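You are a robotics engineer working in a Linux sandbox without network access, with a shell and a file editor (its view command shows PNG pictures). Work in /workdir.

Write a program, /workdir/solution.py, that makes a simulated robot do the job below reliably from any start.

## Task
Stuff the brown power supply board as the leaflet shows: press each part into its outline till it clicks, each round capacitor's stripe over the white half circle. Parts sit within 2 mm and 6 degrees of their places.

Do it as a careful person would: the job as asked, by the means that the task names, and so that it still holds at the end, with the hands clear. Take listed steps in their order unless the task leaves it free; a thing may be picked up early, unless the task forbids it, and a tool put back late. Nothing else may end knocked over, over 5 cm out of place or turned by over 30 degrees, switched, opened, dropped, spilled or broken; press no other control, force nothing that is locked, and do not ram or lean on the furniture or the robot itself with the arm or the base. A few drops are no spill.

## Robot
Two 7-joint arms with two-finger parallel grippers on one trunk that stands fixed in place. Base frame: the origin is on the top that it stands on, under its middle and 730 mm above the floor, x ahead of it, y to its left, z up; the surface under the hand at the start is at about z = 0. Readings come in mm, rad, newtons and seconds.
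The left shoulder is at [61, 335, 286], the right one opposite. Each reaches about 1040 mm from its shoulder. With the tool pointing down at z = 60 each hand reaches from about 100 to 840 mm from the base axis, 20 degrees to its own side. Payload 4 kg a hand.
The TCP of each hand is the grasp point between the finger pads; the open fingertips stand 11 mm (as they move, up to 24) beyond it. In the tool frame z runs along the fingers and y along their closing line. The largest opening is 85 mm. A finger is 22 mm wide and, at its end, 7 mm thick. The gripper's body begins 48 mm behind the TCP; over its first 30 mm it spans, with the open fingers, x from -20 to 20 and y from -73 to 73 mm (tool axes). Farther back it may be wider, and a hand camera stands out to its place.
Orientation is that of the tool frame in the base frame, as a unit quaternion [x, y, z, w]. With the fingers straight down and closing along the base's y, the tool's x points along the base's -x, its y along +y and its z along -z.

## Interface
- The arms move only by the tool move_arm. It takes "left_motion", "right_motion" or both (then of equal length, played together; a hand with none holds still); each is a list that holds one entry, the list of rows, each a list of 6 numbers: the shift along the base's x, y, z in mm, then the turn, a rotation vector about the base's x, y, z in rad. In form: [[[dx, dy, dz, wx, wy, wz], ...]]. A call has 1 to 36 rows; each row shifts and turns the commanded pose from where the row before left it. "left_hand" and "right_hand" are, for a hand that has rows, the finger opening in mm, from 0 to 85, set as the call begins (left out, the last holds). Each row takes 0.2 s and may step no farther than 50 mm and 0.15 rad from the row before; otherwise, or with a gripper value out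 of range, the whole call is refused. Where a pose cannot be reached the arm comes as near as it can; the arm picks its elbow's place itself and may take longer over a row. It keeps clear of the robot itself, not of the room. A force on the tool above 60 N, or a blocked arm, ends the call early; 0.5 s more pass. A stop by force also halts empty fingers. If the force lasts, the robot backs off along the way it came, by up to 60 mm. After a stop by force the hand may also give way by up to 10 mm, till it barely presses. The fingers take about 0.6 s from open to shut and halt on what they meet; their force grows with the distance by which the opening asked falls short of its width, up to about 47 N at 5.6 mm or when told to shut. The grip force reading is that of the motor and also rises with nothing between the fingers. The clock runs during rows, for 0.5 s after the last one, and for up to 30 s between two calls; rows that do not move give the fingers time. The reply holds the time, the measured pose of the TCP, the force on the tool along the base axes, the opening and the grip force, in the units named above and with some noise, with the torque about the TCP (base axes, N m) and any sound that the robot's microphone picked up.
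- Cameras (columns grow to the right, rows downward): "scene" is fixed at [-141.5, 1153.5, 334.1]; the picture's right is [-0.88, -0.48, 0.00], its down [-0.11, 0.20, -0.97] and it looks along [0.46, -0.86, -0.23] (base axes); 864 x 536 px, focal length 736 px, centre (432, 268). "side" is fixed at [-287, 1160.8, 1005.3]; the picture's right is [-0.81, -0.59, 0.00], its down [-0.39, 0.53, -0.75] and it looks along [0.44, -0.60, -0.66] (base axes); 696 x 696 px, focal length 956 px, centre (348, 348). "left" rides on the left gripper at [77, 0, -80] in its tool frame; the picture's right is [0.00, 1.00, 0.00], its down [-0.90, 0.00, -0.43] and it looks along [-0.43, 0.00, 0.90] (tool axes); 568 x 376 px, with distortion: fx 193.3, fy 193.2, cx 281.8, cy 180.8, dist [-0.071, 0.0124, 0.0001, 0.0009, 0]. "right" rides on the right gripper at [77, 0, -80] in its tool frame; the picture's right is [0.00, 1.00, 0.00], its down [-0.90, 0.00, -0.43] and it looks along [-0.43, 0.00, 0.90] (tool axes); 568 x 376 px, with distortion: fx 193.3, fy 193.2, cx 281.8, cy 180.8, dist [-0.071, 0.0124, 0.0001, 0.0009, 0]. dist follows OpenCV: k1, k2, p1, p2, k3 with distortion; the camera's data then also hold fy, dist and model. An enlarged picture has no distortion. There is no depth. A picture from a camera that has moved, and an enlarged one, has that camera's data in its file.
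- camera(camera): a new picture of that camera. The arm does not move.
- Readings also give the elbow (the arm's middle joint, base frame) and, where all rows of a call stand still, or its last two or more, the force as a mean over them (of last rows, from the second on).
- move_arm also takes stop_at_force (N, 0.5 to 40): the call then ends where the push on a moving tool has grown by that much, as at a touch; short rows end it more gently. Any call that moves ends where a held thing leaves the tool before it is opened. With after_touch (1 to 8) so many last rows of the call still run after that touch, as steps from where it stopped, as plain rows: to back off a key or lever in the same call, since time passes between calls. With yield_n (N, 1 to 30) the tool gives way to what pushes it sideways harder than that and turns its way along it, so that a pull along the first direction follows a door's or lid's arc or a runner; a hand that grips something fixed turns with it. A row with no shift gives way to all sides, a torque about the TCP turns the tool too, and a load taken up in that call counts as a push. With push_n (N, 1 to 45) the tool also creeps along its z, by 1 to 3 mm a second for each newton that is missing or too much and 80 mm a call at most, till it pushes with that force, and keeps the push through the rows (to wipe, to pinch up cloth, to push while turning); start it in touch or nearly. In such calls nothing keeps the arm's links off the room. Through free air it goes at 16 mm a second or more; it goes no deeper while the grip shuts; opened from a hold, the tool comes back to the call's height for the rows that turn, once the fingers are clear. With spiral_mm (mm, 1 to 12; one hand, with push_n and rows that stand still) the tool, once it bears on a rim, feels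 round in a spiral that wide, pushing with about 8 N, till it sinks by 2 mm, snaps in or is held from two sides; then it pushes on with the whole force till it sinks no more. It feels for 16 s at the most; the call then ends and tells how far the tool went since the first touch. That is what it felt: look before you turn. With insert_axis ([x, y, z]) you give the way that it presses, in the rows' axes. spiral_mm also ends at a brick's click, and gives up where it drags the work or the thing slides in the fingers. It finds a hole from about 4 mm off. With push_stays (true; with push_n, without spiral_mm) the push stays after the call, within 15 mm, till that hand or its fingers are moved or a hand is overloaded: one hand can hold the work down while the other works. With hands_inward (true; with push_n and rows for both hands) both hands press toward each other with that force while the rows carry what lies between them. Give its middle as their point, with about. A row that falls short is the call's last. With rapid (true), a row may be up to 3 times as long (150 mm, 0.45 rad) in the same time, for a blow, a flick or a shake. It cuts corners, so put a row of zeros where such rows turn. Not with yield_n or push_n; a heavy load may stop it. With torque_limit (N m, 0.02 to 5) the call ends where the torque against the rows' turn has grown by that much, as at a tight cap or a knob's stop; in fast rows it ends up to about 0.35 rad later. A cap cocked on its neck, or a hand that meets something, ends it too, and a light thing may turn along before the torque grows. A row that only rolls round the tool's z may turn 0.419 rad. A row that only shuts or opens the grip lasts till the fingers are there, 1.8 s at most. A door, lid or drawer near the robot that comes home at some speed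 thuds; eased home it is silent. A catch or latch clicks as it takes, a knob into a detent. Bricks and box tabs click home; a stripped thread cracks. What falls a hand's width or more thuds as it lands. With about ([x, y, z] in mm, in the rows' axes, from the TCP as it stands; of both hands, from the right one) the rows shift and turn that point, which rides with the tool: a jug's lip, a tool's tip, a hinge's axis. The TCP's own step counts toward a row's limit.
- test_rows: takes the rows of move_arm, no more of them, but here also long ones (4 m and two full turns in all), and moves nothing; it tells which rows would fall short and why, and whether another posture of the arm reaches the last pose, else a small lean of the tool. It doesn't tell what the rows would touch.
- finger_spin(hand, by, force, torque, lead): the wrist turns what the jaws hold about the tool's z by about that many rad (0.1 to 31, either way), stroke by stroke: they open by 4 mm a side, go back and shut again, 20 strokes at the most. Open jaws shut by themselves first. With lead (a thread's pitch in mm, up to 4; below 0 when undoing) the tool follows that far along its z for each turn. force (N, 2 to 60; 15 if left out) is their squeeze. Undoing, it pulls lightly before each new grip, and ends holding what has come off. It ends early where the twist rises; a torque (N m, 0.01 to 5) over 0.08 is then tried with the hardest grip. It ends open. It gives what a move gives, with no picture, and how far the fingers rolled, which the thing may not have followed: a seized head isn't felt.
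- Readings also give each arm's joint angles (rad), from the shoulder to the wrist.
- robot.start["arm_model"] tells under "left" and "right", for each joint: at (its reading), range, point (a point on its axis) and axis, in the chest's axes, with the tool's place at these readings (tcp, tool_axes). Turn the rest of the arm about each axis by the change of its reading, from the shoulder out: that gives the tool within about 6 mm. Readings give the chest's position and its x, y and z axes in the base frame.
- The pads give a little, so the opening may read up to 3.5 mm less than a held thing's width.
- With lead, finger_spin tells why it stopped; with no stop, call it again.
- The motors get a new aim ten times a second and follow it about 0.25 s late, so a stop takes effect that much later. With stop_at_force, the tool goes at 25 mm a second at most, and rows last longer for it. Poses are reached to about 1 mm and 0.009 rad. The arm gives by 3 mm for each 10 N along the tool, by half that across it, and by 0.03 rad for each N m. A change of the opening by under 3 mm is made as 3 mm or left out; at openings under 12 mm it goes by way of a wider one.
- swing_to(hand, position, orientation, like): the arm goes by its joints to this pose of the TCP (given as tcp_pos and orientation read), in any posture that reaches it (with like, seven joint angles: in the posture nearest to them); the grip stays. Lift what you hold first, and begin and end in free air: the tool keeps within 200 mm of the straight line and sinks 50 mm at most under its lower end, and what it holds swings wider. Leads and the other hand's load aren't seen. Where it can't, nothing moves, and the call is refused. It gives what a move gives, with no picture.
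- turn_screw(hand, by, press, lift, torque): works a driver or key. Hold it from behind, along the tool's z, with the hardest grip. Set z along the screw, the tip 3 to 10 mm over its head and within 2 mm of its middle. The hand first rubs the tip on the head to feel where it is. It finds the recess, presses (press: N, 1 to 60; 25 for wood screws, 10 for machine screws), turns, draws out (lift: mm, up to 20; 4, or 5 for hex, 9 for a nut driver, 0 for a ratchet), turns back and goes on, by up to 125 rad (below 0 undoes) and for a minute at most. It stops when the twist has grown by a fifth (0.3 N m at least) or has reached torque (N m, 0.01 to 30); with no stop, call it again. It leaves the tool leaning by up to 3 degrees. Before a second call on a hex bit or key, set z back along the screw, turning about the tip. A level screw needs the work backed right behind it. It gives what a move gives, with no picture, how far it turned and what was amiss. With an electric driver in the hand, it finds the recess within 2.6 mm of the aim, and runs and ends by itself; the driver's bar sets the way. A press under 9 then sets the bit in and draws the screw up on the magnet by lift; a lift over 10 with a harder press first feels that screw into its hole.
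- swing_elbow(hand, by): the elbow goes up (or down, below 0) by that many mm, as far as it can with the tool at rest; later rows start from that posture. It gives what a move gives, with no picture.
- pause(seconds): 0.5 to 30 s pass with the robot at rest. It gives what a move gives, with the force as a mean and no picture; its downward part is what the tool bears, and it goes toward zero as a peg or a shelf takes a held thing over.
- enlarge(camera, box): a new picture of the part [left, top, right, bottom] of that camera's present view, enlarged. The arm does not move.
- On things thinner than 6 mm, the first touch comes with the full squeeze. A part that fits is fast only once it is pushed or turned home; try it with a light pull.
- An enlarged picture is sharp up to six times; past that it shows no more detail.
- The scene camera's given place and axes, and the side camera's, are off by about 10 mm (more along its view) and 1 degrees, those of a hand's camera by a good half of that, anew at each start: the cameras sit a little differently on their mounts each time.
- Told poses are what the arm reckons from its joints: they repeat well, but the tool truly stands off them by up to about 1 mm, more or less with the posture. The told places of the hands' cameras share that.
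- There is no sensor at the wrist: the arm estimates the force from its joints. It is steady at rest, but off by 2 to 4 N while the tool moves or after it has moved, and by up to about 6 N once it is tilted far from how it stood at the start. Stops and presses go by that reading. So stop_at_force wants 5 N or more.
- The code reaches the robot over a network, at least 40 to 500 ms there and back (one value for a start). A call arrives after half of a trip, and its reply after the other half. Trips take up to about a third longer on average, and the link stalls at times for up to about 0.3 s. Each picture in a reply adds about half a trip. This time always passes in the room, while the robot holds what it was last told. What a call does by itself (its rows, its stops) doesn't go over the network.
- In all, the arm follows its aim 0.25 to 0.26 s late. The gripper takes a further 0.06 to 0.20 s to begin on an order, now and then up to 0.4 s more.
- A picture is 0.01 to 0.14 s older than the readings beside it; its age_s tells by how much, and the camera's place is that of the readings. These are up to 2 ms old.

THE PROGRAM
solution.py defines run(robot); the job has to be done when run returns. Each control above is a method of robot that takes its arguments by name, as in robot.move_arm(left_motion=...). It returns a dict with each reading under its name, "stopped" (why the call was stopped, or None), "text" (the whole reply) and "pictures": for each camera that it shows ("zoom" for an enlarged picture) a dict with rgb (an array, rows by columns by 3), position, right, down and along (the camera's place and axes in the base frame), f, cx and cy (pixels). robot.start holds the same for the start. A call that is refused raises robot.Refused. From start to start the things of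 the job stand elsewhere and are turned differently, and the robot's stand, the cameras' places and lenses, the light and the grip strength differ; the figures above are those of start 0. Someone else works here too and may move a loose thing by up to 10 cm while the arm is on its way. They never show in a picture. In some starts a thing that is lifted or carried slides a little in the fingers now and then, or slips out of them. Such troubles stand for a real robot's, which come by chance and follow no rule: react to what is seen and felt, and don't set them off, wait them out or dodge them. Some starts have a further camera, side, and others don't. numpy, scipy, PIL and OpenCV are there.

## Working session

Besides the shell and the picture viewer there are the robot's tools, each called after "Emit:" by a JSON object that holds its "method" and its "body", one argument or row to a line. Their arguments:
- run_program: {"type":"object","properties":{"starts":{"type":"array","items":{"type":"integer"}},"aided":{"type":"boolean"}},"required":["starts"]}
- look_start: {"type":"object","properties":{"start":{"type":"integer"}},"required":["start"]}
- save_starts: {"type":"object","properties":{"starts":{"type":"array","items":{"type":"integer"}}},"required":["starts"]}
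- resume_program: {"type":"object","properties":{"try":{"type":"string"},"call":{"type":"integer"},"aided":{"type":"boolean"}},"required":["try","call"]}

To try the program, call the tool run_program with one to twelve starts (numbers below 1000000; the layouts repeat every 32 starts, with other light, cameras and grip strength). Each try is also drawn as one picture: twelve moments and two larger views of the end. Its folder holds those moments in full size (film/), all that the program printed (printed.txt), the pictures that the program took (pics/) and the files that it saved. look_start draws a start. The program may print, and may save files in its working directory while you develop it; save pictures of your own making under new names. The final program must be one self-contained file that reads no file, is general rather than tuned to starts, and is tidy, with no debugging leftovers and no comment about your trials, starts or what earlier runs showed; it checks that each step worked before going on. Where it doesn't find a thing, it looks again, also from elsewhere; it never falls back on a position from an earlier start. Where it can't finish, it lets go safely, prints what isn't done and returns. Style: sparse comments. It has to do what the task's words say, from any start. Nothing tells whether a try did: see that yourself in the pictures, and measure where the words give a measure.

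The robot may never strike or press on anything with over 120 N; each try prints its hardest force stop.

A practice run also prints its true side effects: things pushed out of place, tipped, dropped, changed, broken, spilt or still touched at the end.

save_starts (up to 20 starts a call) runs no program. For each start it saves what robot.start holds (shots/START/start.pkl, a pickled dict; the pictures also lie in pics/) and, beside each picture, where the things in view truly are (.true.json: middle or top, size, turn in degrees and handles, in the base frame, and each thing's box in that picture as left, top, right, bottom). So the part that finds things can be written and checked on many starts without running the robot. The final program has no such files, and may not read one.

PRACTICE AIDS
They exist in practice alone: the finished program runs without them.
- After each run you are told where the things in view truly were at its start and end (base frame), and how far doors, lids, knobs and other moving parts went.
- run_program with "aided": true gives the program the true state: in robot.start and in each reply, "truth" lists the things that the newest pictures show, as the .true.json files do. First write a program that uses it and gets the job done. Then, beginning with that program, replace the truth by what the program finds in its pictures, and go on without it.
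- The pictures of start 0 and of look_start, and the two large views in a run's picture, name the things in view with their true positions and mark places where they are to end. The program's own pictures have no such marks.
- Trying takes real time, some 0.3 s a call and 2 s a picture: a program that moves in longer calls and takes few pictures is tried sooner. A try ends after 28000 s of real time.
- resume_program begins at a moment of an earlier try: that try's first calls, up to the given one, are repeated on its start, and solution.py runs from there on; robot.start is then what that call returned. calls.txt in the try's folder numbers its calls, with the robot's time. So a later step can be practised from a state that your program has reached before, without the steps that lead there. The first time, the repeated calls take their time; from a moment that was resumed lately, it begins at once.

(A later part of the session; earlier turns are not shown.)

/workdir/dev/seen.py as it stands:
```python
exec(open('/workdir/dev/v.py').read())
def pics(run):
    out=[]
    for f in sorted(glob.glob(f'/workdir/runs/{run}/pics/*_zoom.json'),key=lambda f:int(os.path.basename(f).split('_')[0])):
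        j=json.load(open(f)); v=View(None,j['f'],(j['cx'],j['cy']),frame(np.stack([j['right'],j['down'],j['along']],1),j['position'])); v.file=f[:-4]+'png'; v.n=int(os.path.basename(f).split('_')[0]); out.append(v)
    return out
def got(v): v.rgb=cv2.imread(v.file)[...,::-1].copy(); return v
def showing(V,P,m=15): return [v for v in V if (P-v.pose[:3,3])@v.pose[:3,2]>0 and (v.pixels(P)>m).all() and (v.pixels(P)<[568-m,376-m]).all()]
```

Emit:
{"method": "run_program", "body": {
  "starts": [6400,6434,6468,6502,6536,6570,6604,6638,6672,6706,6740,6774]
}}

```text
start 6400: the program ran to its end; ended at 2603 s after 1336 calls; force stops 0; side effects: none; picture: runs/048_start6400/film.png
truly, at the start (base frame, mm): short white header middle [471.0, 91.0, 5.0], turned 161.0 degrees; long cream header middle [501.0, 638.0, 5.0], turned -60.0 degrees; blue relay middle [476.0, 387.0, 8.0], turned -77.0 degrees; yellow block capacitor middle [44.0, 121.0, 6.0], turned 131.0 degrees; yellow block capacitor middle [159.0, 610.0, 6.0], turned -60.0 degrees; red dipped capacitor middle [571.0, 512.0, 6.0], turned 27.0 degrees; red dipped capacitor middle [474.0, 250.0, 6.0], turned 77.0 degrees; black round capacitor middle [658.0, -79.0, 6.0], turned 160.0 degrees; black round capacitor middle [307.0, 120.0, 6.0], turned 84.0 degrees; green round capacitor middle [184.0, 338.0, 8.0], turned 54.0 degrees; green round capacitor middle [520.0, 492.0, 8.0], turned 177.0 degrees; green round capacitor middle [186.0, 123.0, 8.0], turned 1.0 degrees; copper line choke middle [341.0, 456.0, 17.0], turned -172.0 degrees; copper line choke middle [438.0, 410.0, 9.0], turned 97.0 degrees; small teal transformer middle [444.0, 198.0, 10.0], turned 122.0 degrees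; large yellow transformer middle [146.0, 224.0, 17.0], turned 108.0 degrees
truly, at the end (base frame, mm): short white header middle [379.0, 418.0, 34.0], turned -91.0 degrees; long cream header middle [261.0, 213.0, 34.0], turned 90.0 degrees; blue relay middle [327.0, 414.0, 36.0], turned -90.0 degrees; yellow block capacitor middle [379.0, 382.0, 38.0], turned -89.0 degrees; yellow block capacitor middle [327.0, 376.0, 38.0], turned -90.0 degrees; red dipped capacitor middle [269.0, 412.0, 37.0], turned 89.0 degrees; red dipped capacitor middle [269.0, 328.0, 37.0], turned 90.0 degrees; black round capacitor middle [265.0, 255.0, 38.0], turned -90.0 degrees; black round capacitor middle [303.0, 242.0, 38.0], turned -91.0 degrees; green round capacitor middle [303.0, 207.0, 41.0], turned -90.0 degrees; green round capacitor middle [339.0, 207.0, 41.0], turned -90.0 degrees; green round capacitor middle [339.0, 242.0, 41.0], turned -90.0 degrees; copper line choke middle [327.0, 336.0, 40.0], turned -90.0 degrees; copper line choke middle [377.0, 341.0, 40.0], turned -90.0 degrees; small teal transformer middle [269.0, 290.0, 38.0], turned -90.0 degrees; large yellow transformer middle [324.0, 287.0, 43.0], turned -90.0 degrees
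Setback with a yellow block capacitor: a grip missed.
All parts are seated.

start 6434: the program ran to its end; ended at 2948 s after 1372 calls; force stops 0; side effects: none; picture: runs/048_start6434/film.png
truly, at the start (base frame, mm): short white header middle [397.0, -9.0, 5.0], turned 99.0 degrees; long cream header middle [450.0, 329.0, 5.0], turned 4.0 degrees; blue relay middle [195.0, 537.0, 8.0], turned -165.0 degrees; yellow block capacitor middle [135.0, 106.0, 6.0], turned 119.0 degrees; yellow block capacitor middle [394.0, 59.0, 6.0], turned -171.0 degrees; red dipped capacitor middle [379.0, 518.0, 6.0], turned 176.0 degrees; red dipped capacitor middle [431.0, 258.0, 6.0], turned 112.0 degrees; black round capacitor middle [145.0, -289.0, 6.0], turned 133.0 degrees; black round capacitor middle [382.0, -286.0, 6.0], turned 11.0 degrees; green round capacitor middle [464.0, 141.0, 8.0], turned -146.0 degrees; green round capacitor middle [202.0, 273.0, 8.0], turned -123.0 degrees; green round capacitor middle [306.0, -276.0, 8.0], turned -99.0 degrees; copper line choke middle [526.0, 410.0, 9.0], turned 53.0 degrees; copper line choke middle [300.0, 558.0, 9.0], turned 38.0 degrees; small teal transformer middle [551.0, -177.0, 10.0], turned 29.0 degrees; large yellow transformer middle [314.0, 22.0, 17.0], turned 19.0 degrees
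truly, at the end (base frame, mm): short white header middle [379.0, 318.0, 34.0], turned 91.0 degrees; long cream header middle [261.0, 113.0, 34.0], turned -90.0 degrees; blue relay middle [327.0, 314.0, 36.0], turned -89.0 degrees; yellow block capacitor middle [379.0, 282.0, 38.0], turned 90.0 degrees; yellow block capacitor middle [327.0, 276.0, 38.0], turned 89.0 degrees; red dipped capacitor middle [269.0, 312.0, 37.0], turned 90.0 degrees; red dipped capacitor middle [269.0, 228.0, 37.0], turned 89.0 degrees; black round capacitor middle [265.0, 155.0, 38.0], turned -92.0 degrees; black round capacitor middle [303.0, 142.0, 38.0], turned -90.0 degrees; green round capacitor middle [339.0, 142.0, 41.0], turned -90.0 degrees; green round capacitor middle [339.0, 107.0, 41.0], turned -90.0 degrees; green round capacitor middle [303.0, 107.0, 41.0], turned -90.0 degrees; copper line choke middle [327.0, 236.0, 40.0], turned 90.0 degrees; copper line choke middle [377.0, 241.0, 40.0], turned 90.0 degrees; small teal transformer middle [269.0, 190.0, 38.0], turned -90.0 degrees; large yellow transformer middle [324.0, 187.0, 43.0], turned -90.0 degrees
Setback with a black round capacitor: a grip missed.
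All parts are seated.

start 6468: the program ran to its end; ended at 3076 s after 1536 calls; force stops 0; side effects: psu tall on the floor; picture: runs/048_start6468/film.png
truly, at the start (base frame, mm): short white header middle [284.0, 40.0, 5.0], turned 125.0 degrees; long cream header middle [150.0, 242.0, 5.0], turned -135.0 degrees; blue relay middle [372.0, 579.0, 8.0], turned 7.0 degrees; yellow block capacitor middle [267.0, -22.0, 6.0], turned -41.0 degrees; yellow block capacitor middle [387.0, 172.0, 7.0], turned -91.0 degrees; red dipped capacitor middle [285.0, 628.0, 6.0], turned 107.0 degrees; red dipped capacitor middle [415.0, 642.0, 6.0], turned -171.0 degrees; black round capacitor middle [121.0, -120.0, 6.0], turned -141.0 degrees; black round capacitor middle [335.0, 111.0, 6.0], turned -35.0 degrees; green round capacitor middle [457.0, 554.0, 8.0], turned -134.0 degrees; green round capacitor middle [98.0, 205.0, 8.0], turned -82.0 degrees; green round capacitor middle [401.0, -213.0, 8.0], turned -89.0 degrees; copper line choke middle [315.0, 403.0, 14.0], turned 0.0 degrees; copper line choke middle [420.0, 239.0, 9.0], turned -6.0 degrees; small teal transformer middle [115.0, -44.0, 10.0], turned -83.0 degrees; large yellow transformer middle [595.0, -117.0, 17.0], turned -160.0 degrees
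truly, at the end (base frame, mm): short white header middle [329.0, 368.0, 34.0], turned -90.0 degrees; long cream header middle [211.0, 163.0, 34.0], turned 90.0 degrees; blue relay middle [277.0, 364.0, 36.0], turned -91.0 degrees; yellow block capacitor middle [277.0, 326.0, 38.0], turned 90.0 degrees; yellow block capacitor middle [329.0, 332.0, 38.0], turned -91.0 degrees; red dipped capacitor middle [219.0, 362.0, 37.0], turned -90.0 degrees; red dipped capacitor middle [219.0, 278.0, 37.0], turned -89.0 degrees; black round capacitor middle [121.0, -120.0, 6.0], turned -141.0 degrees; black round capacitor middle [335.0, 111.0, 6.0], turned -35.0 degrees; green round capacitor middle [289.0, 157.0, 41.0], turned -90.0 degrees; green round capacitor middle [-580.0, 554.0, -722.0], turned 95.0 degrees; green round capacitor middle [289.0, 192.0, 41.0], turned -90.0 degrees; copper line choke middle [315.0, 403.0, 14.0], turned 0.0 degrees; copper line choke middle [420.0, 239.0, 9.0], turned -6.0 degrees; small teal transformer middle [115.0, -44.0, 10.0], turned -83.0 degrees; large yellow transformer middle [595.0, -117.0, 17.0], turned -160.0 degrees
Setback with a blue relay: the fingers met something.
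Setback with a blue relay: the fingers met something.
Setback with a red dipped capacitor: a grip missed.
Setback with a red dipped capacitor: the right arm was stopped: stopped (right hand): the held thing left the tool; the commanded pose is now the measured one.
Stopped: a green round capacitor was not found.
Not seated: green round capacitor, black round capacitor, black round capacitor, copper line choke, copper line choke, large yellow transformer, small teal transformer, big brown round capacitor, finned heat sink, finned heat sink

start 6502: the program ran to its end; ended at 3261 s after 1468 calls; force stops 0; side effects: none; picture: runs/048_start6502/film.png
truly, at the start (base frame, mm): short white header middle [482.0, -28.0, 5.0], turned -101.0 degrees; long cream header middle [185.0, 310.0, 5.0], turned -89.0 degrees; blue relay middle [450.0, 517.0, 8.0], turned 148.0 degrees; yellow block capacitor middle [221.0, 20.0, 6.0], turned 153.0 degrees; yellow block capacitor middle [385.0, 438.0, 23.0], turned 71.0 degrees; red dipped capacitor middle [472.0, 184.0, 6.0], turned 156.0 degrees; red dipped capacitor middle [286.0, 57.0, 6.0], turned 163.0 degrees; black round capacitor middle [141.0, 36.0, 6.0], turned -161.0 degrees; black round capacitor middle [114.0, -86.0, 6.0], turned 159.0 degrees; green round capacitor middle [195.0, 104.0, 8.0], turned 122.0 degrees; green round capacitor middle [154.0, 366.0, 8.0], turned -99.0 degrees; green round capacitor middle [509.0, -246.0, 8.0], turned -69.0 degrees; copper line choke middle [436.0, 266.0, 9.0], turned -145.0 degrees; copper line choke middle [531.0, 455.0, 9.0], turned -113.0 degrees; small teal transformer middle [477.0, -78.0, 10.0], turned 59.0 degrees; large yellow transformer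 middle [152.0, -239.0, 17.0], turned -10.0 degrees
truly, at the end (base frame, mm): short white header middle [379.0, 318.0, 34.0], turned 91.0 degrees; long cream header middle [261.0, 113.0, 34.0], turned -90.0 degrees; blue relay middle [327.0, 314.0, 36.0], turned -90.0 degrees; yellow block capacitor middle [379.0, 282.0, 38.0], turned 91.0 degrees; yellow block capacitor middle [327.0, 276.0, 38.0], turned -89.0 degrees; red dipped capacitor middle [269.0, 312.0, 37.0], turned 90.0 degrees; red dipped capacitor middle [269.0, 228.0, 37.0], turned 90.0 degrees; black round capacitor middle [265.0, 155.0, 38.0], turned -90.0 degrees; black round capacitor middle [303.0, 142.0, 38.0], turned -90.0 degrees; green round capacitor middle [339.0, 142.0, 41.0], turned -91.0 degrees; green round capacitor middle [303.0, 107.0, 41.0], turned -90.0 degrees; green round capacitor middle [339.0, 107.0, 41.0], turned -90.0 degrees; copper line choke middle [377.0, 241.0, 40.0], turned -90.0 degrees; copper line choke middle [327.0, 236.0, 40.0], turned -90.0 degrees; small teal transformer middle [269.0, 190.0, 38.0], turned -90.0 degrees; large yellow transformer middle [324.0, 187.0, 43.0], turned -90.0 degrees
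Setback with a large yellow transformer: the right arm was stopped: stopped (right hand): the held thing left the tool; the commanded pose is now the measured one.
Setback with a big brown round capacitor: the left arm was stopped: stopped (left hand): the held thing left the tool; the commanded pose is now the measured one.
All parts are seated.

start 6536: the program ran to its end; ended at 2918 s after 1404 calls; force stops 0; side effects: none; picture: runs/048_start6536/film.png
truly, at the start (base frame, mm): short white header middle [430.0, 12.0, 7.0], turned 30.0 degrees; long cream header middle [190.0, 307.0, 5.0], turned -77.0 degrees; blue relay middle [201.0, 413.0, 8.0], turned 97.0 degrees; yellow block capacitor middle [146.0, 137.0, 6.0], turned 98.0 degrees; yellow block capacitor middle [587.0, 562.0, 6.0], turned 99.0 degrees; red dipped capacitor middle [542.0, 578.0, 6.0], turned -170.0 degrees; red dipped capacitor middle [474.0, 221.0, 6.0], turned 67.0 degrees; black round capacitor middle [302.0, -176.0, 6.0], turned -131.0 degrees; black round capacitor middle [94.0, 202.0, 6.0], turned -177.0 degrees; green round capacitor middle [417.0, 640.0, 8.0], turned -58.0 degrees; green round capacitor middle [281.0, 625.0, 8.0], turned -45.0 degrees; green round capacitor middle [255.0, 138.0, 8.0], turned 180.0 degrees; copper line choke middle [233.0, 451.0, 14.0], turned -157.0 degrees; copper line choke middle [167.0, 511.0, 9.0], turned 66.0 degrees; small teal transformer middle [199.0, -101.0, 10.0], turned 176.0 degrees; large yellow transformer middle [328.0, 59.0, 17.0], turned -142.0 degrees
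truly, at the end (base frame, mm): short white header middle [379.0, 418.0, 34.0], turned -90.0 degrees; long cream header middle [261.0, 213.0, 34.0], turned -91.0 degrees; blue relay middle [327.0, 414.0, 36.0], turned -89.0 degrees; yellow block capacitor middle [379.0, 382.0, 38.0], turned -89.0 degrees; yellow block capacitor middle [327.0, 376.0, 38.0], turned -89.0 degrees; red dipped capacitor middle [269.0, 412.0, 37.0], turned -90.0 degrees; red dipped capacitor middle [269.0, 328.0, 37.0], turned 90.0 degrees; black round capacitor middle [265.0, 255.0, 38.0], turned -90.0 degrees; black round capacitor middle [303.0, 242.0, 38.0], turned -90.0 degrees; green round capacitor middle [339.0, 207.0, 41.0], turned -90.0 degrees; green round capacitor middle [303.0, 207.0, 41.0], turned -90.0 degrees; green round capacitor middle [339.0, 242.0, 41.0], turned -90.0 degrees; copper line choke middle [327.0, 336.0, 40.0], turned 90.0 degrees; copper line choke middle [377.0, 341.0, 40.0], turned -90.0 degrees; small teal transformer middle [269.0, 290.0, 38.0], turned -90.0 degrees; large yellow transformer middle [324.0, 287.0, 43.0], turned -90.0 degrees
All parts are seated.

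start 6570: the program ran to its end; ended at 2923 s after 1467 calls; force stops 0; side effects: none; picture: runs/048_start6570/film.png
truly, at the start (base frame, mm): short white header middle [179.0, -170.0, 5.0], turned -42.0 degrees; long cream header middle [363.0, 585.0, 5.0], turned 137.0 degrees; blue relay middle [432.0, 553.0, 8.0], turned 7.0 degrees; yellow block capacitor middle [664.0, -218.0, 6.0], turned -97.0 degrees; yellow block capacitor middle [246.0, 561.0, 6.0], turned -161.0 degrees; red dipped capacitor middle [341.0, 515.0, 10.0], turned 171.0 degrees; red dipped capacitor middle [564.0, 412.0, 6.0], turned 13.0 degrees; black round capacitor middle [406.0, -40.0, 6.0], turned 72.0 degrees; black round capacitor middle [365.0, 63.0, 6.0], turned -178.0 degrees; green round capacitor middle [423.0, 258.0, 8.0], turned -1.0 degrees; green round capacitor middle [207.0, 362.0, 8.0], turned 95.0 degrees; green round capacitor middle [417.0, -267.0, 8.0], turned -66.0 degrees; copper line choke middle [177.0, 435.0, 9.0], turned 86.0 degrees; copper line choke middle [191.0, 285.0, 9.0], turned 158.0 degrees; small teal transformer middle [502.0, -121.0, 12.0], turned -90.0 degrees; large yellow transformer middle [460.0, 37.0, 17.0], turned -67.0 degrees
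truly, at the end (base frame, mm): short white header middle [379.0, 318.0, 34.0], turned -90.0 degrees; long cream header middle [261.0, 113.0, 34.0], turned 89.0 degrees; blue relay middle [327.0, 314.0, 36.0], turned -90.0 degrees; yellow block capacitor middle [327.0, 276.0, 38.0], turned -90.0 degrees; yellow block capacitor middle [379.0, 282.0, 38.0], turned 90.0 degrees; red dipped capacitor middle [269.0, 228.0, 37.0], turned 90.0 degrees; red dipped capacitor middle [269.0, 312.0, 37.0], turned 91.0 degrees; black round capacitor middle [303.0, 142.0, 38.0], turned -90.0 degrees; black round capacitor middle [265.0, 155.0, 38.0], turned -90.0 degrees; green round capacitor middle [303.0, 107.0, 41.0], turned -90.0 degrees; green round capacitor middle [339.0, 107.0, 41.0], turned -90.0 degrees; green round capacitor middle [339.0, 142.0, 41.0], turned -90.0 degrees; copper line choke middle [327.0, 236.0, 40.0], turned 90.0 degrees; copper line choke middle [377.0, 241.0, 40.0], turned 90.0 degrees; small teal transformer middle [269.0, 190.0, 38.0], turned -90.0 degrees; large yellow transformer middle [324.0, 187.0, 43.0], turned -91.0 degrees
Setback with a yellow block capacitor: the left hand does not get near: stopped in row 4 (left hand): the held thing left the tool; the commanded pose is now the measured one.
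All parts are seated.

start 6604: the program ran to its end; ended at 2879 s after 1383 calls; force stops 0; side effects: none; picture: runs/048_start6604/film.png
truly, at the start (base frame, mm): short white header middle [408.0, 13.0, 5.0], turned 3.0 degrees; long cream header middle [100.0, 579.0, 5.0], turned -127.0 degrees; blue relay middle [152.0, 511.0, 8.0], turned -49.0 degrees; yellow block capacitor middle [508.0, -78.0, 6.0], turned 90.0 degrees; yellow block capacitor middle [299.0, 630.0, 6.0], turned -165.0 degrees; red dipped capacitor middle [404.0, 216.0, 6.0], turned 22.0 degrees; red dipped capacitor middle [426.0, 307.0, 6.0], turned 14.0 degrees; black round capacitor middle [126.0, -92.0, 6.0], turned -6.0 degrees; black round capacitor middle [191.0, -229.0, 6.0], turned -11.0 degrees; green round capacitor middle [164.0, 232.0, 8.0], turned -106.0 degrees; green round capacitor middle [358.0, 589.0, 8.0], turned 2.0 degrees; green round capacitor middle [252.0, -23.0, 8.0], turned 152.0 degrees; copper line choke middle [194.0, 618.0, 9.0], turned -177.0 degrees; copper line choke middle [395.0, 395.0, 9.0], turned -174.0 degrees; small teal transformer middle [383.0, 144.0, 11.0], turned 15.0 degrees; large yellow transformer middle [297.0, 72.0, 17.0], turned 42.0 degrees
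truly, at the end (base frame, mm): short white header middle [329.0, 368.0, 34.0], turned -90.0 degrees; long cream header middle [211.0, 163.0, 34.0], turned 89.0 degrees; blue relay middle [277.0, 364.0, 36.0], turned -90.0 degrees; yellow block capacitor middle [277.0, 326.0, 38.0], turned 91.0 degrees; yellow block capacitor middle [329.0, 332.0, 38.0], turned -90.0 degrees; red dipped capacitor middle [219.0, 278.0, 37.0], turned 90.0 degrees; red dipped capacitor middle [219.0, 362.0, 37.0], turned -90.0 degrees; black round capacitor middle [253.0, 192.0, 38.0], turned -90.0 degrees; black round capacitor middle [215.0, 205.0, 38.0], turned -90.0 degrees; green round capacitor middle [253.0, 157.0, 41.0], turned -90.0 degrees; green round capacitor middle [289.0, 157.0, 41.0], turned -91.0 degrees; green round capacitor middle [289.0, 192.0, 41.0], turned -91.0 degrees; copper line choke middle [277.0, 286.0, 40.0], turned 90.0 degrees; copper line choke middle [327.0, 291.0, 40.0], turned -90.0 degrees; small teal transformer middle [219.0, 240.0, 38.0], turned -90.0 degrees; large yellow transformer middle [274.0, 237.0, 43.0], turned -90.0 degrees
Setback with a yellow block capacitor: a grip missed.
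All parts are seated.

start 6638: the program ran to its end; ended at 3425 s after 1700 calls; force stops 0; side effects: none; picture: runs/048_start6638/film.png
truly, at the start (base frame, mm): short white header middle [73.0, 24.0, 5.0], turned -31.0 degrees; long cream header middle [401.0, 762.0, 6.0], turned 179.0 degrees; blue relay middle [168.0, 461.0, 8.0], turned -82.0 degrees; yellow block capacitor middle [126.0, 235.0, 6.0], turned -146.0 degrees; yellow block capacitor middle [89.0, 563.0, 6.0], turned -106.0 degrees; red dipped capacitor middle [416.0, 564.0, 6.0], turned 97.0 degrees; red dipped capacitor middle [497.0, 747.0, 6.0], turned -34.0 degrees; black round capacitor middle [347.0, 195.0, 6.0], turned 69.0 degrees; black round capacitor middle [477.0, 159.0, 6.0], turned 126.0 degrees; green round capacitor middle [320.0, 794.0, 8.0], turned 115.0 degrees; green round capacitor middle [509.0, 698.0, 8.0], turned -147.0 degrees; green round capacitor middle [196.0, 270.0, 8.0], turned -90.0 degrees; copper line choke middle [405.0, 519.0, 9.0], turned 152.0 degrees; copper line choke middle [276.0, 777.0, 9.0], turned -95.0 degrees; small teal transformer middle [156.0, 153.0, 10.0], turned -115.0 degrees; large yellow transformer middle [415.0, 255.0, 17.0], turned -149.0 degrees
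truly, at the end (base frame, mm): short white header middle [329.0, 568.0, 34.0], turned -90.0 degrees; long cream header middle [211.0, 363.0, 34.0], turned 90.0 degrees; blue relay middle [277.0, 564.0, 36.0], turned -90.0 degrees; yellow block capacitor middle [329.0, 532.0, 38.0], turned -91.0 degrees; yellow block capacitor middle [277.0, 526.0, 38.0], turned -90.0 degrees; red dipped capacitor middle [219.0, 562.0, 37.0], turned -90.0 degrees; red dipped capacitor middle [219.0, 478.0, 37.0], turned 90.0 degrees; black round capacitor middle [253.0, 392.0, 38.0], turned -90.0 degrees; black round capacitor middle [215.0, 405.0, 38.0], turned -89.0 degrees; green round capacitor middle [289.0, 392.0, 41.0], turned -90.0 degrees; green round capacitor middle [289.0, 357.0, 41.0], turned -89.0 degrees; green round capacitor middle [253.0, 357.0, 41.0], turned -90.0 degrees; copper line choke middle [327.0, 491.0, 40.0], turned -90.0 degrees; copper line choke middle [277.0, 486.0, 40.0], turned -90.0 degrees; small teal transformer middle [219.0, 440.0, 38.0], turned -91.0 degrees; large yellow transformer middle [274.0, 437.0, 43.0], turned -91.0 degrees
Setback with a blue relay: a part does not lie as it did.
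Setback with a blue relay: a grip missed.
Setback with a blue relay: a grip missed.
Setback with a blue relay: a part cannot be seated as it is held.
Setback with a blue relay: a grip missed.
Setback with a blue relay: a grip missed.
All parts are seated.

start 6672: the program ran to its end; ended at 3575 s after 1766 calls; force stops 0; side effects: none; picture: runs/048_start6672/film.png
truly, at the start (base frame, mm): short white header middle [208.0, -153.0, 5.0], turned -12.0 degrees; long cream header middle [206.0, 312.0, 5.0], turned -65.0 degrees; blue relay middle [443.0, 450.0, 8.0], turned -9.0 degrees; yellow block capacitor middle [201.0, 125.0, 6.0], turned -60.0 degrees; yellow block capacitor middle [540.0, 499.0, 6.0], turned 23.0 degrees; red dipped capacitor middle [460.0, 405.0, 6.0], turned 12.0 degrees; red dipped capacitor middle [464.0, 663.0, 6.0], turned -13.0 degrees; black round capacitor middle [207.0, 72.0, 6.0], turned -103.0 degrees; black round capacitor middle [440.0, 28.0, 6.0], turned 151.0 degrees; green round capacitor middle [187.0, 642.0, 8.0], turned 142.0 degrees; green round capacitor middle [195.0, 364.0, 8.0], turned -43.0 degrees; green round capacitor middle [158.0, 109.0, 8.0], turned 77.0 degrees; copper line choke middle [456.0, 324.0, 9.0], turned 25.0 degrees; copper line choke middle [173.0, 536.0, 9.0], turned -174.0 degrees; small teal transformer middle [273.0, 102.0, 10.0], turned 131.0 degrees; large yellow transformer middle [388.0, -195.0, 17.0], turned 127.0 degrees
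truly, at the end (base frame, mm): short white header middle [379.0, 418.0, 34.0], turned -90.0 degrees; long cream header middle [261.0, 213.0, 34.0], turned -91.0 degrees; blue relay middle [327.0, 414.0, 36.0], turned -89.0 degrees; yellow block capacitor middle [327.0, 376.0, 38.0], turned -91.0 degrees; yellow block capacitor middle [379.0, 382.0, 38.0], turned 91.0 degrees; red dipped capacitor middle [269.0, 412.0, 37.0], turned -90.0 degrees; red dipped capacitor middle [269.0, 328.0, 37.0], turned 89.0 degrees; black round capacitor middle [303.0, 242.0, 38.0], turned -90.0 degrees; black round capacitor middle [265.0, 255.0, 38.0], turned -90.0 degrees; green round capacitor middle [339.0, 207.0, 41.0], turned -91.0 degrees; green round capacitor middle [303.0, 207.0, 41.0], turned -91.0 degrees; green round capacitor middle [339.0, 242.0, 41.0], turned -91.0 degrees; copper line choke middle [327.0, 336.0, 40.0], turned -90.0 degrees; copper line choke middle [377.0, 341.0, 40.0], turned -90.0 degrees; small teal transformer middle [269.0, 290.0, 38.0], turned -90.0 degrees; large yellow transformer middle [324.0, 287.0, 43.0], turned -90.0 degrees
Setback with a long cream header: a part slipped out.
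Setback with a red dipped capacitor: a grip missed.
Setback with a red dipped capacitor: the right arm was stopped: stopped (right hand): the held thing left the tool; the commanded pose is now the measured one.
Setback with a red dipped capacitor: the right arm was stopped: stopped (right hand): the held thing left the tool; the commanded pose is now the measured one.
Setback with a finned heat sink: the right arm was stopped: stopped (right hand): the held thing left the tool; the commanded pose is now the measured one.
Setback with a finned heat sink: the right arm was stopped: stopped (right hand): the held thing left the tool; the commanded pose is now the measured one.
All parts are seated.

start 6706: the program ran to its end; ended at 2517 s after 1319 calls; force stops 0; side effects: none; picture: runs/048_start6706/film.png
truly, at the start (base frame, mm): short white header middle [421.0, 289.0, 5.0], turned 142.0 degrees; long cream header middle [411.0, 674.0, 5.0], turned -155.0 degrees; blue relay middle [362.0, 452.0, 8.0], turned -178.0 degrees; yellow block capacitor middle [140.0, 147.0, 6.0], turned -135.0 degrees; yellow block capacitor middle [167.0, 552.0, 6.0], turned 74.0 degrees; red dipped capacitor middle [267.0, 573.0, 23.0], turned -41.0 degrees; red dipped capacitor middle [462.0, 238.0, 6.0], turned 88.0 degrees; black round capacitor middle [374.0, -151.0, 9.0], turned -68.0 degrees; black round capacitor middle [589.0, -55.0, 6.0], turned -135.0 degrees; green round capacitor middle [148.0, 404.0, 8.0], turned 7.0 degrees; green round capacitor middle [196.0, 400.0, 8.0], turned -63.0 degrees; green round capacitor middle [221.0, 157.0, 8.0], turned -50.0 degrees; copper line choke middle [456.0, 406.0, 9.0], turned -175.0 degrees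; copper line choke middle [349.0, 632.0, 9.0], turned 124.0 degrees; small teal transformer middle [366.0, 157.0, 10.0], turned -51.0 degrees; large yellow transformer middle [348.0, 84.0, 17.0], turned -134.0 degrees
truly, at the end (base frame, mm): short white header middle [379.0, 418.0, 34.0], turned -90.0 degrees; long cream header middle [261.0, 213.0, 34.0], turned 90.0 degrees; blue relay middle [327.0, 414.0, 36.0], turned -90.0 degrees; yellow block capacitor middle [379.0, 382.0, 38.0], turned -89.0 degrees; yellow block capacitor middle [327.0, 376.0, 38.0], turned -89.0 degrees; red dipped capacitor middle [269.0, 412.0, 37.0], turned 90.0 degrees; red dipped capacitor middle [269.0, 328.0, 37.0], turned 90.0 degrees; black round capacitor middle [265.0, 255.0, 38.0], turned -88.0 degrees; black round capacitor middle [303.0, 242.0, 38.0], turned -90.0 degrees; green round capacitor middle [303.0, 207.0, 41.0], turned -90.0 degrees; green round capacitor middle [339.0, 207.0, 41.0], turned -90.0 degrees; green round capacitor middle [339.0, 242.0, 41.0], turned -90.0 degrees; copper line choke middle [377.0, 341.0, 40.0], turned 90.0 degrees; copper line choke middle [327.0, 336.0, 40.0], turned -90.0 degrees; small teal transformer middle [269.0, 290.0, 38.0], turned -90.0 degrees; large yellow transformer middle [324.0, 287.0, 43.0], turned -90.0 degrees
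All parts are seated.

start 6740: the program ran to its end; ended at 3143 s after 1348 calls; force stops 0; side effects: none; picture: runs/048_start6740/film.png
truly, at the start (base frame, mm): short white header middle [388.0, 162.0, 5.0], turned -22.0 degrees; long cream header middle [221.0, 576.0, 19.0], turned 73.0 degrees; blue relay middle [503.0, 529.0, 10.0], turned 164.0 degrees; yellow block capacitor middle [545.0, -127.0, 6.0], turned -25.0 degrees; yellow block capacitor middle [362.0, 704.0, 6.0], turned 171.0 degrees; red dipped capacitor middle [408.0, 669.0, 6.0], turned -125.0 degrees; red dipped capacitor middle [427.0, 444.0, 6.0], turned 8.0 degrees; black round capacitor middle [352.0, 99.0, 6.0], turned 56.0 degrees; black round capacitor middle [290.0, 143.0, 6.0], turned -1.0 degrees; green round capacitor middle [425.0, 289.0, 8.0], turned -24.0 degrees; green round capacitor middle [150.0, 445.0, 8.0], turned 33.0 degrees; green round capacitor middle [213.0, 51.0, 8.0], turned 118.0 degrees; copper line choke middle [203.0, 265.0, 9.0], turned 93.0 degrees; copper line choke middle [472.0, 369.0, 9.0], turned 173.0 degrees; small teal transformer middle [472.0, 224.0, 10.0], turned -135.0 degrees; large yellow transformer middle [598.0, -108.0, 17.0], turned -71.0 degrees
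truly, at the end (base frame, mm): short white header middle [379.0, 418.0, 34.0], turned 90.0 degrees; long cream header middle [261.0, 213.0, 34.0], turned -90.0 degrees; blue relay middle [327.0, 414.0, 36.0], turned -89.0 degrees; yellow block capacitor middle [327.0, 376.0, 38.0], turned -90.0 degrees; yellow block capacitor middle [379.0, 382.0, 38.0], turned -90.0 degrees; red dipped capacitor middle [269.0, 412.0, 37.0], turned -91.0 degrees; red dipped capacitor middle [269.0, 328.0, 37.0], turned 90.0 degrees; black round capacitor middle [265.0, 255.0, 38.0], turned -89.0 degrees; black round capacitor middle [303.0, 242.0, 38.0], turned -90.0 degrees; green round capacitor middle [303.0, 207.0, 41.0], turned -90.0 degrees; green round capacitor middle [339.0, 207.0, 41.0], turned -90.0 degrees; green round capacitor middle [339.0, 242.0, 41.0], turned -89.0 degrees; copper line choke middle [327.0, 336.0, 40.0], turned -90.0 degrees; copper line choke middle [377.0, 341.0, 40.0], turned -90.0 degrees; small teal transformer middle [269.0, 290.0, 38.0], turned -90.0 degrees; large yellow transformer middle [324.0, 287.0, 43.0], turned -90.0 degrees
All parts are seated.

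start 6774: the program ran to its end; ended at 2921 s after 1504 calls; force stops 0; side effects: none; picture: runs/048_start6774/film.png
truly, at the start (base frame, mm): short white header middle [209.0, -182.0, 5.0], turned -148.0 degrees; long cream header middle [433.0, 372.0, 5.0], turned 136.0 degrees; blue relay middle [218.0, 387.0, 8.0], turned -79.0 degrees; yellow block capacitor middle [394.0, -146.0, 11.0], turned 0.0 degrees; yellow block capacitor middle [270.0, 454.0, 7.0], turned 1.0 degrees; red dipped capacitor middle [124.0, 415.0, 6.0], turned 12.0 degrees; red dipped capacitor middle [131.0, 570.0, 6.0], turned -117.0 degrees; black round capacitor middle [236.0, 128.0, 6.0], turned 46.0 degrees; black round capacitor middle [470.0, 302.0, 6.0], turned 16.0 degrees; green round capacitor middle [509.0, 516.0, 8.0], turned -45.0 degrees; green round capacitor middle [212.0, 335.0, 8.0], turned 143.0 degrees; green round capacitor middle [475.0, -198.0, 8.0], turned -164.0 degrees; copper line choke middle [341.0, 633.0, 9.0], turned 79.0 degrees; copper line choke middle [208.0, 629.0, 9.0], turned 96.0 degrees; small teal transformer middle [175.0, -141.0, 10.0], turned 30.0 degrees; large yellow transformer middle [350.0, 90.0, 17.0], turned 127.0 degrees
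truly, at the end (base frame, mm): short white header middle [379.0, 418.0, 34.0], turned -90.0 degrees; long cream header middle [261.0, 213.0, 34.0], turned 91.0 degrees; blue relay middle [327.0, 414.0, 36.0], turned -89.0 degrees; yellow block capacitor middle [379.0, 382.0, 38.0], turned -90.0 degrees; yellow block capacitor middle [327.0, 376.0, 38.0], turned -91.0 degrees; red dipped capacitor middle [269.0, 328.0, 37.0], turned -90.0 degrees; red dipped capacitor middle [269.0, 412.0, 37.0], turned 90.0 degrees; black round capacitor middle [265.0, 255.0, 38.0], turned -90.0 degrees; black round capacitor middle [303.0, 242.0, 38.0], turned -90.0 degrees; green round capacitor middle [339.0, 207.0, 41.0], turned -90.0 degrees; green round capacitor middle [303.0, 207.0, 41.0], turned -89.0 degrees; green round capacitor middle [339.0, 242.0, 41.0], turned -90.0 degrees; copper line choke middle [377.0, 341.0, 40.0], turned 90.0 degrees; copper line choke middle [327.0, 336.0, 40.0], turned -90.0 degrees; small teal transformer middle [269.0, 290.0, 38.0], turned -89.0 degrees; large yellow transformer middle [324.0, 287.0, 43.0], turned -90.0 degrees
Setback with a red dipped capacitor: the right arm was stopped: stopped (right hand): the held thing left the tool; the commanded pose is now the measured one.
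Setback with a finned heat sink: a part slipped out.
All parts are seated.
```

```bash
cd /workdir && cmp solution.py tmp/solution_048_final.py && echo same && cat dev/endclean.py && export OMP_NUM_THREADS=1 OPENBLAS_NUM_THREADS=1 && python3 dev/endclean.py 048 6400:327:414 6434:327:314 6502:327:314 6536:327:414 6570:327:314 6604:277:364 6638:277:564 6672:327:414 6706:327:414 6740:327:414 6774:327:414
```

```text
same
exec(open('/workdir/dev/v.py').read())
# usage: endclean.py RUN start:relayx:relayy ...   last close pictures of the brown capacitor and the sinks
ims=[]
for a in sys.argv[2:]:
    s,x,y=map(int,a.split(':')); d=f'/workdir/runs/{sys.argv[1]}_start{s}/pics/'
    B=shift(x,y,30.3)@turn(Z,-90)@shift(104,-6)
    files=sorted(glob.glob(d+'*_zoom.json'),key=lambda f:-int(os.path.basename(f).split('_')[0]))
    for slot in SLOTS[-3:]:
        k=KINDS[slot[0]]; P=apply(B@shift(*slot[1:]),k.middle)
        for f in files:
            j=json.load(open(f)); v=View(None,j['f'],(j['cx'],j['cy']),frame(np.stack([j['right'],j['down'],j['along']],1),j['position']))
            if norm(P-v.pose[:3,3])<260 and norm(v.pixels(P)-[284,188])<45:
                v.rgb=cv2.imread(f[:-4]+'png')[...,::-1].copy(); ims.append(label(crop(v,P,k.reach+5,230,0.8),f'{s} {slot[0]}')); break
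        else: ims.append(np.zeros((230,230,3),'u1'))
sheet(ims,6)
```

View /workdir/tmp/a.png

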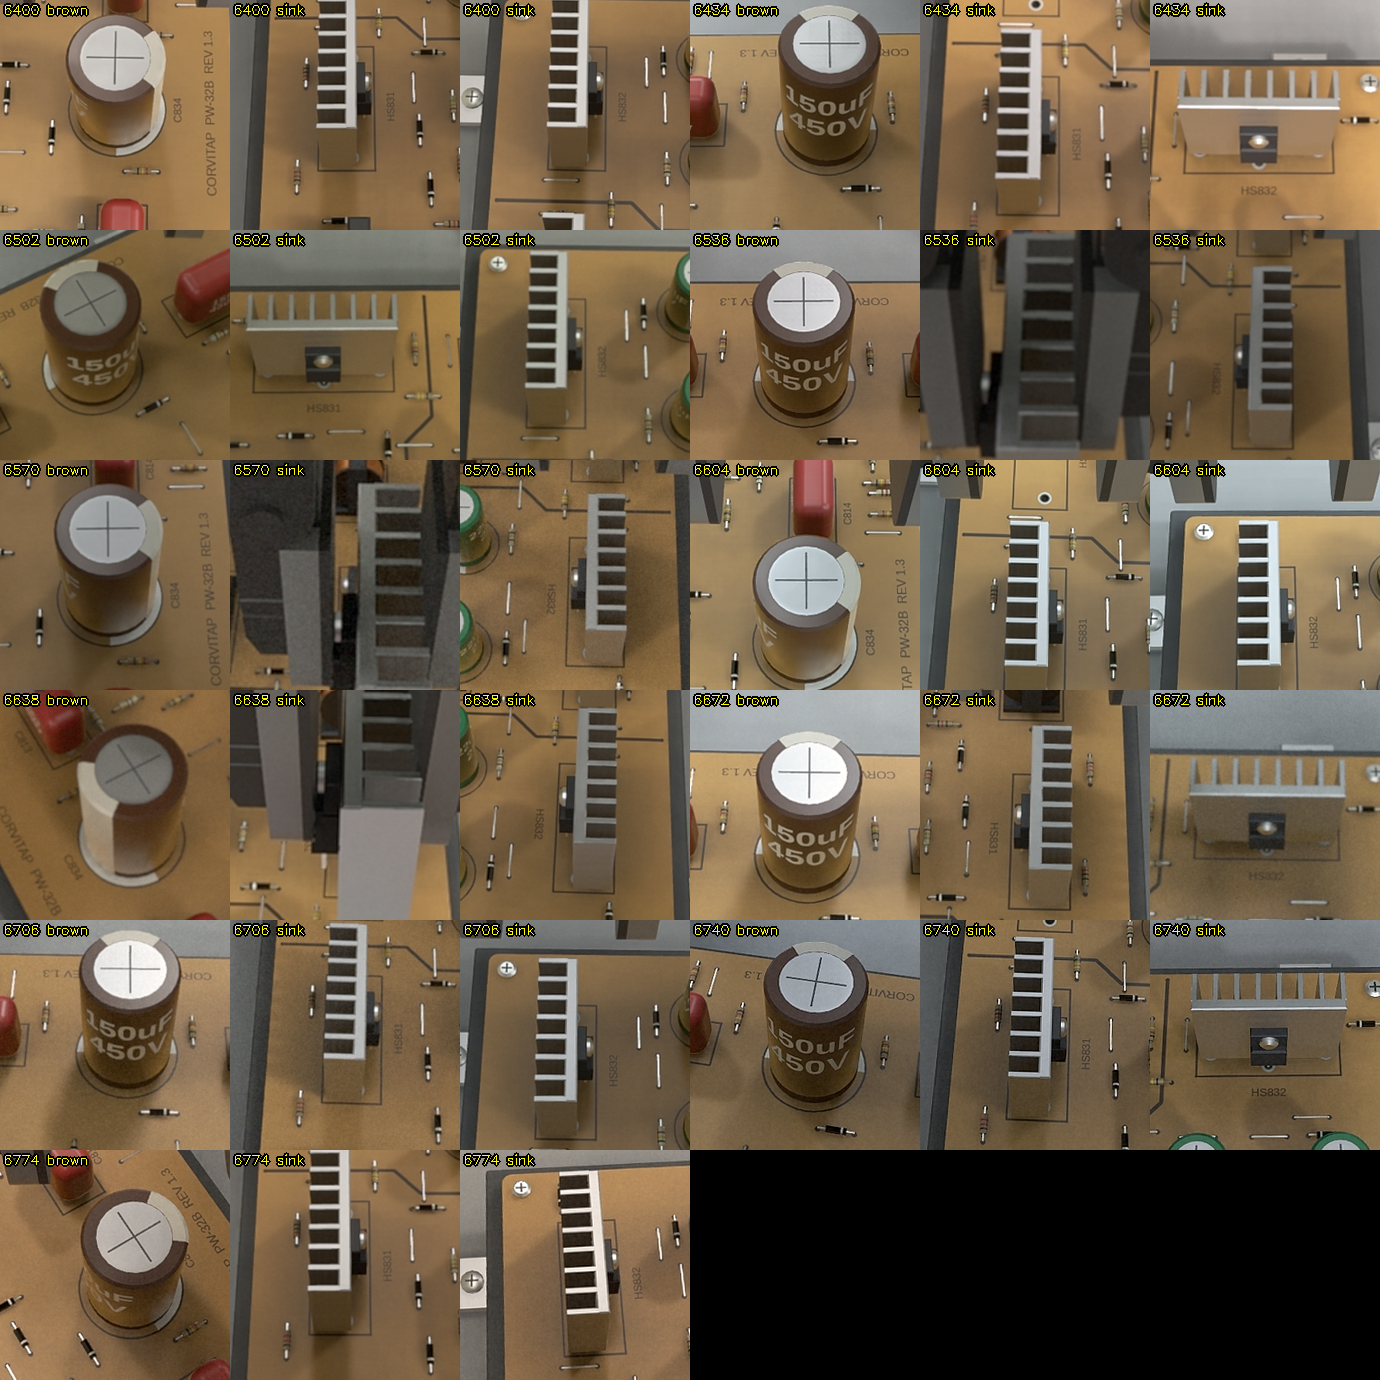

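View /workdir/runs/048_start6468/film.png

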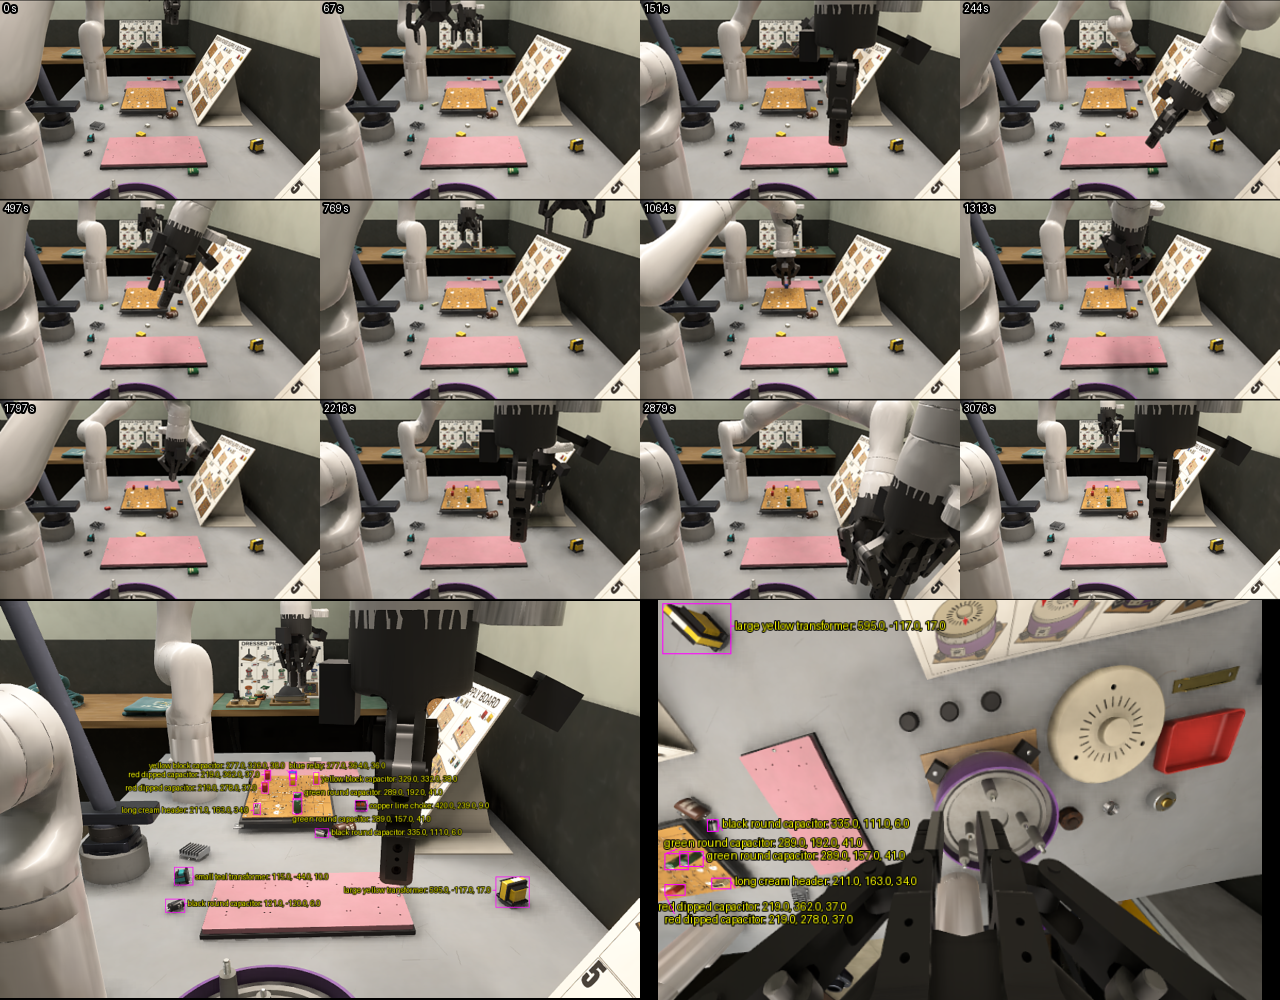

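```bash
cd /workdir && cmp solution.py tmp/solution_048_final.py && echo same && python3 -m py_compile solution.py && wc -l solution.py && grep -n "open(\|pickle\|np.load\|imread\|imwrite\|truth" solution.py | head; grep -n "#" solution.py | head -40; ls runs/048_start6468 | head -20; cat runs/048_start6468/printed.txt | tail -40
```

```text
same
2183 solution.py
215:# Pictures
240:# The parts. Each stands on the origin of its own frame as it does on the board, pins down, stripe toward -y.
243:# Per colour: hue in degrees and its tolerance, range of saturation, range of brightness.
251:# In the shade of the fingers, pale and glossy things take on the tint of what is around.
424:        # Poses that look much the same.
461:# The leaflet's steps in their order: kind and place on the board.
471:# Fitting shapes to pictures
681:# The robot
854:            # A part is carried low over the bench where that can be done.
957:# The board, and the cameras' mounts as measured on its holes
1086:# The bench and what lies on it
1094:# The kinds that a clue may stand for.
1135:        # The wall, and the next station with its work, its leaflet and its small loose things.
1139:        # Parts are handled here, well away from both the board and the next station.
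1220:        # Table, board, pads, their dark rims, the fixture's feet, the white half circles, and what hides the bench.
1311:# Finding the loose parts
1480:# Choosing how to hold a part
1739:        # A round capacitor that is held by its end is set down askew, so that it lies down.
1793:# The job
1862:        # A capacitor that has only rolled is gripped as was planned.
2025:            # The arm gives more along the tool than across it; this keeps the force upright.
2111:        # Where dragging has not freed a part on the board, even a seated neighbour has to make room.
calls.txt
film
film.png
pics
printed.txt
solution.py
Setback with a blue relay: the fingers met something.
Setback with a blue relay: the fingers met something.
Setback with a red dipped capacitor: a grip missed.
Setback with a red dipped capacitor: the right arm was stopped: stopped (right hand): the held thing left the tool; the commanded pose is now the measured one.
Stopped: a green round capacitor was not found.
Not seated: green round capacitor, black round capacitor, black round capacitor, copper line choke, copper line choke, large yellow transformer, small teal transformer, big brown round capacitor, finned heat sink, finned heat sink
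```

```bash
cd /workdir && sed -n 1,80p dev/replay.py; ls runs/048_start6468/pics | wc -l; ls runs/048_start6468/film; wc -l runs/048_start6468/calls.txt
```

```text
exec(open('/workdir/dev/seen.py').read())
def allpics(run):
    out=[]
    for f in sorted(glob.glob(f'/workdir/runs/{run}/pics/*.json'),key=lambda f:int(os.path.basename(f).split('_')[0])):
        n,cam=os.path.basename(f)[:-5].split('_')[:2]
        if cam not in ('zoom','left','right') or 'true' in f or int(n)==0: continue
        j=json.load(open(f)); R=Rot.from_matrix(np.stack([j['right'],j['down'],j['along']],1)).as_matrix()
        v=View(None,j['f'],(j['cx'],j['cy']),frame(R,j['position']),j.get('dist')); v.file=f[:-4]+'png'; v.n=int(n); v.cam=cam
        v.tool=v.pose@inv(MOUNT); v.white=np.ones(3); out.append(v)
    return out
def stations_of(V):
    G=[]
    for v in V:
        if G and max(apart(G[-1][0].tool,v.tool))<0.6: G[-1].append(v)
        else: G.append([v])
    return G
def recal(run,nl=3):
    V=allpics(run); G=stations_of(V)
    board=board_outline(got(G[0][0])); st=[]; mount={h:MOUNT for h in HANDS}
    for i,g in enumerate(G[1:7]):
        hand=HANDS[i>=nl]
        for v in g: got(v); v.hand=hand; v.pose=v.tool@mount[hand]
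        if not st: board=max((board,board@turn(Z,180)),key=lambda B:sum(len(match_holes(v,B)[0]) for v in g))
        s=[(v,*match_holes(v,board)) for v in g]; st.append([x for x in s if len(x[1])])
        if i%3!=1: mount,board=adjust(st,board)
    b=Bench(board); white={}; tiles=[]; wide=[]
    for i,g in enumerate(G[7:15]):
        for v in g:
            got(v); v.hand='right' if i<4 else 'left'; v.pose=v.tool@mount[v.hand]; (tiles if v.cam=='zoom' else wide).append(v)
    for h in HANDS:
        white[h]=cast_of([v for v in tiles+wide if v.hand==h])
        for v in tiles+wide:
            if v.hand==h: v.white=white[h]
    b.find_pads(tiles); b.find_leaflet(wide)
    def use(v,hand,opening=85):
        got(v); v.hand=hand; v.pose=v.tool@mount[hand]; v.white=white[hand]
        v.solids=[s.moved(v.tool) for s in hand_solids(opening)]+FRAME_SOLIDS; return v
    return {v.n:v for v in V},b,use
990
00_0s.png
01_67s.png
02_151s.png
03_244s.png
04_497s.png
05_769s.png
06_1064s.png
07_1313s.png
08_1797s.png
09_2216s.png
10_2879s.png
11_3076s.png
1535 runs/048_start6468/calls.txt
```

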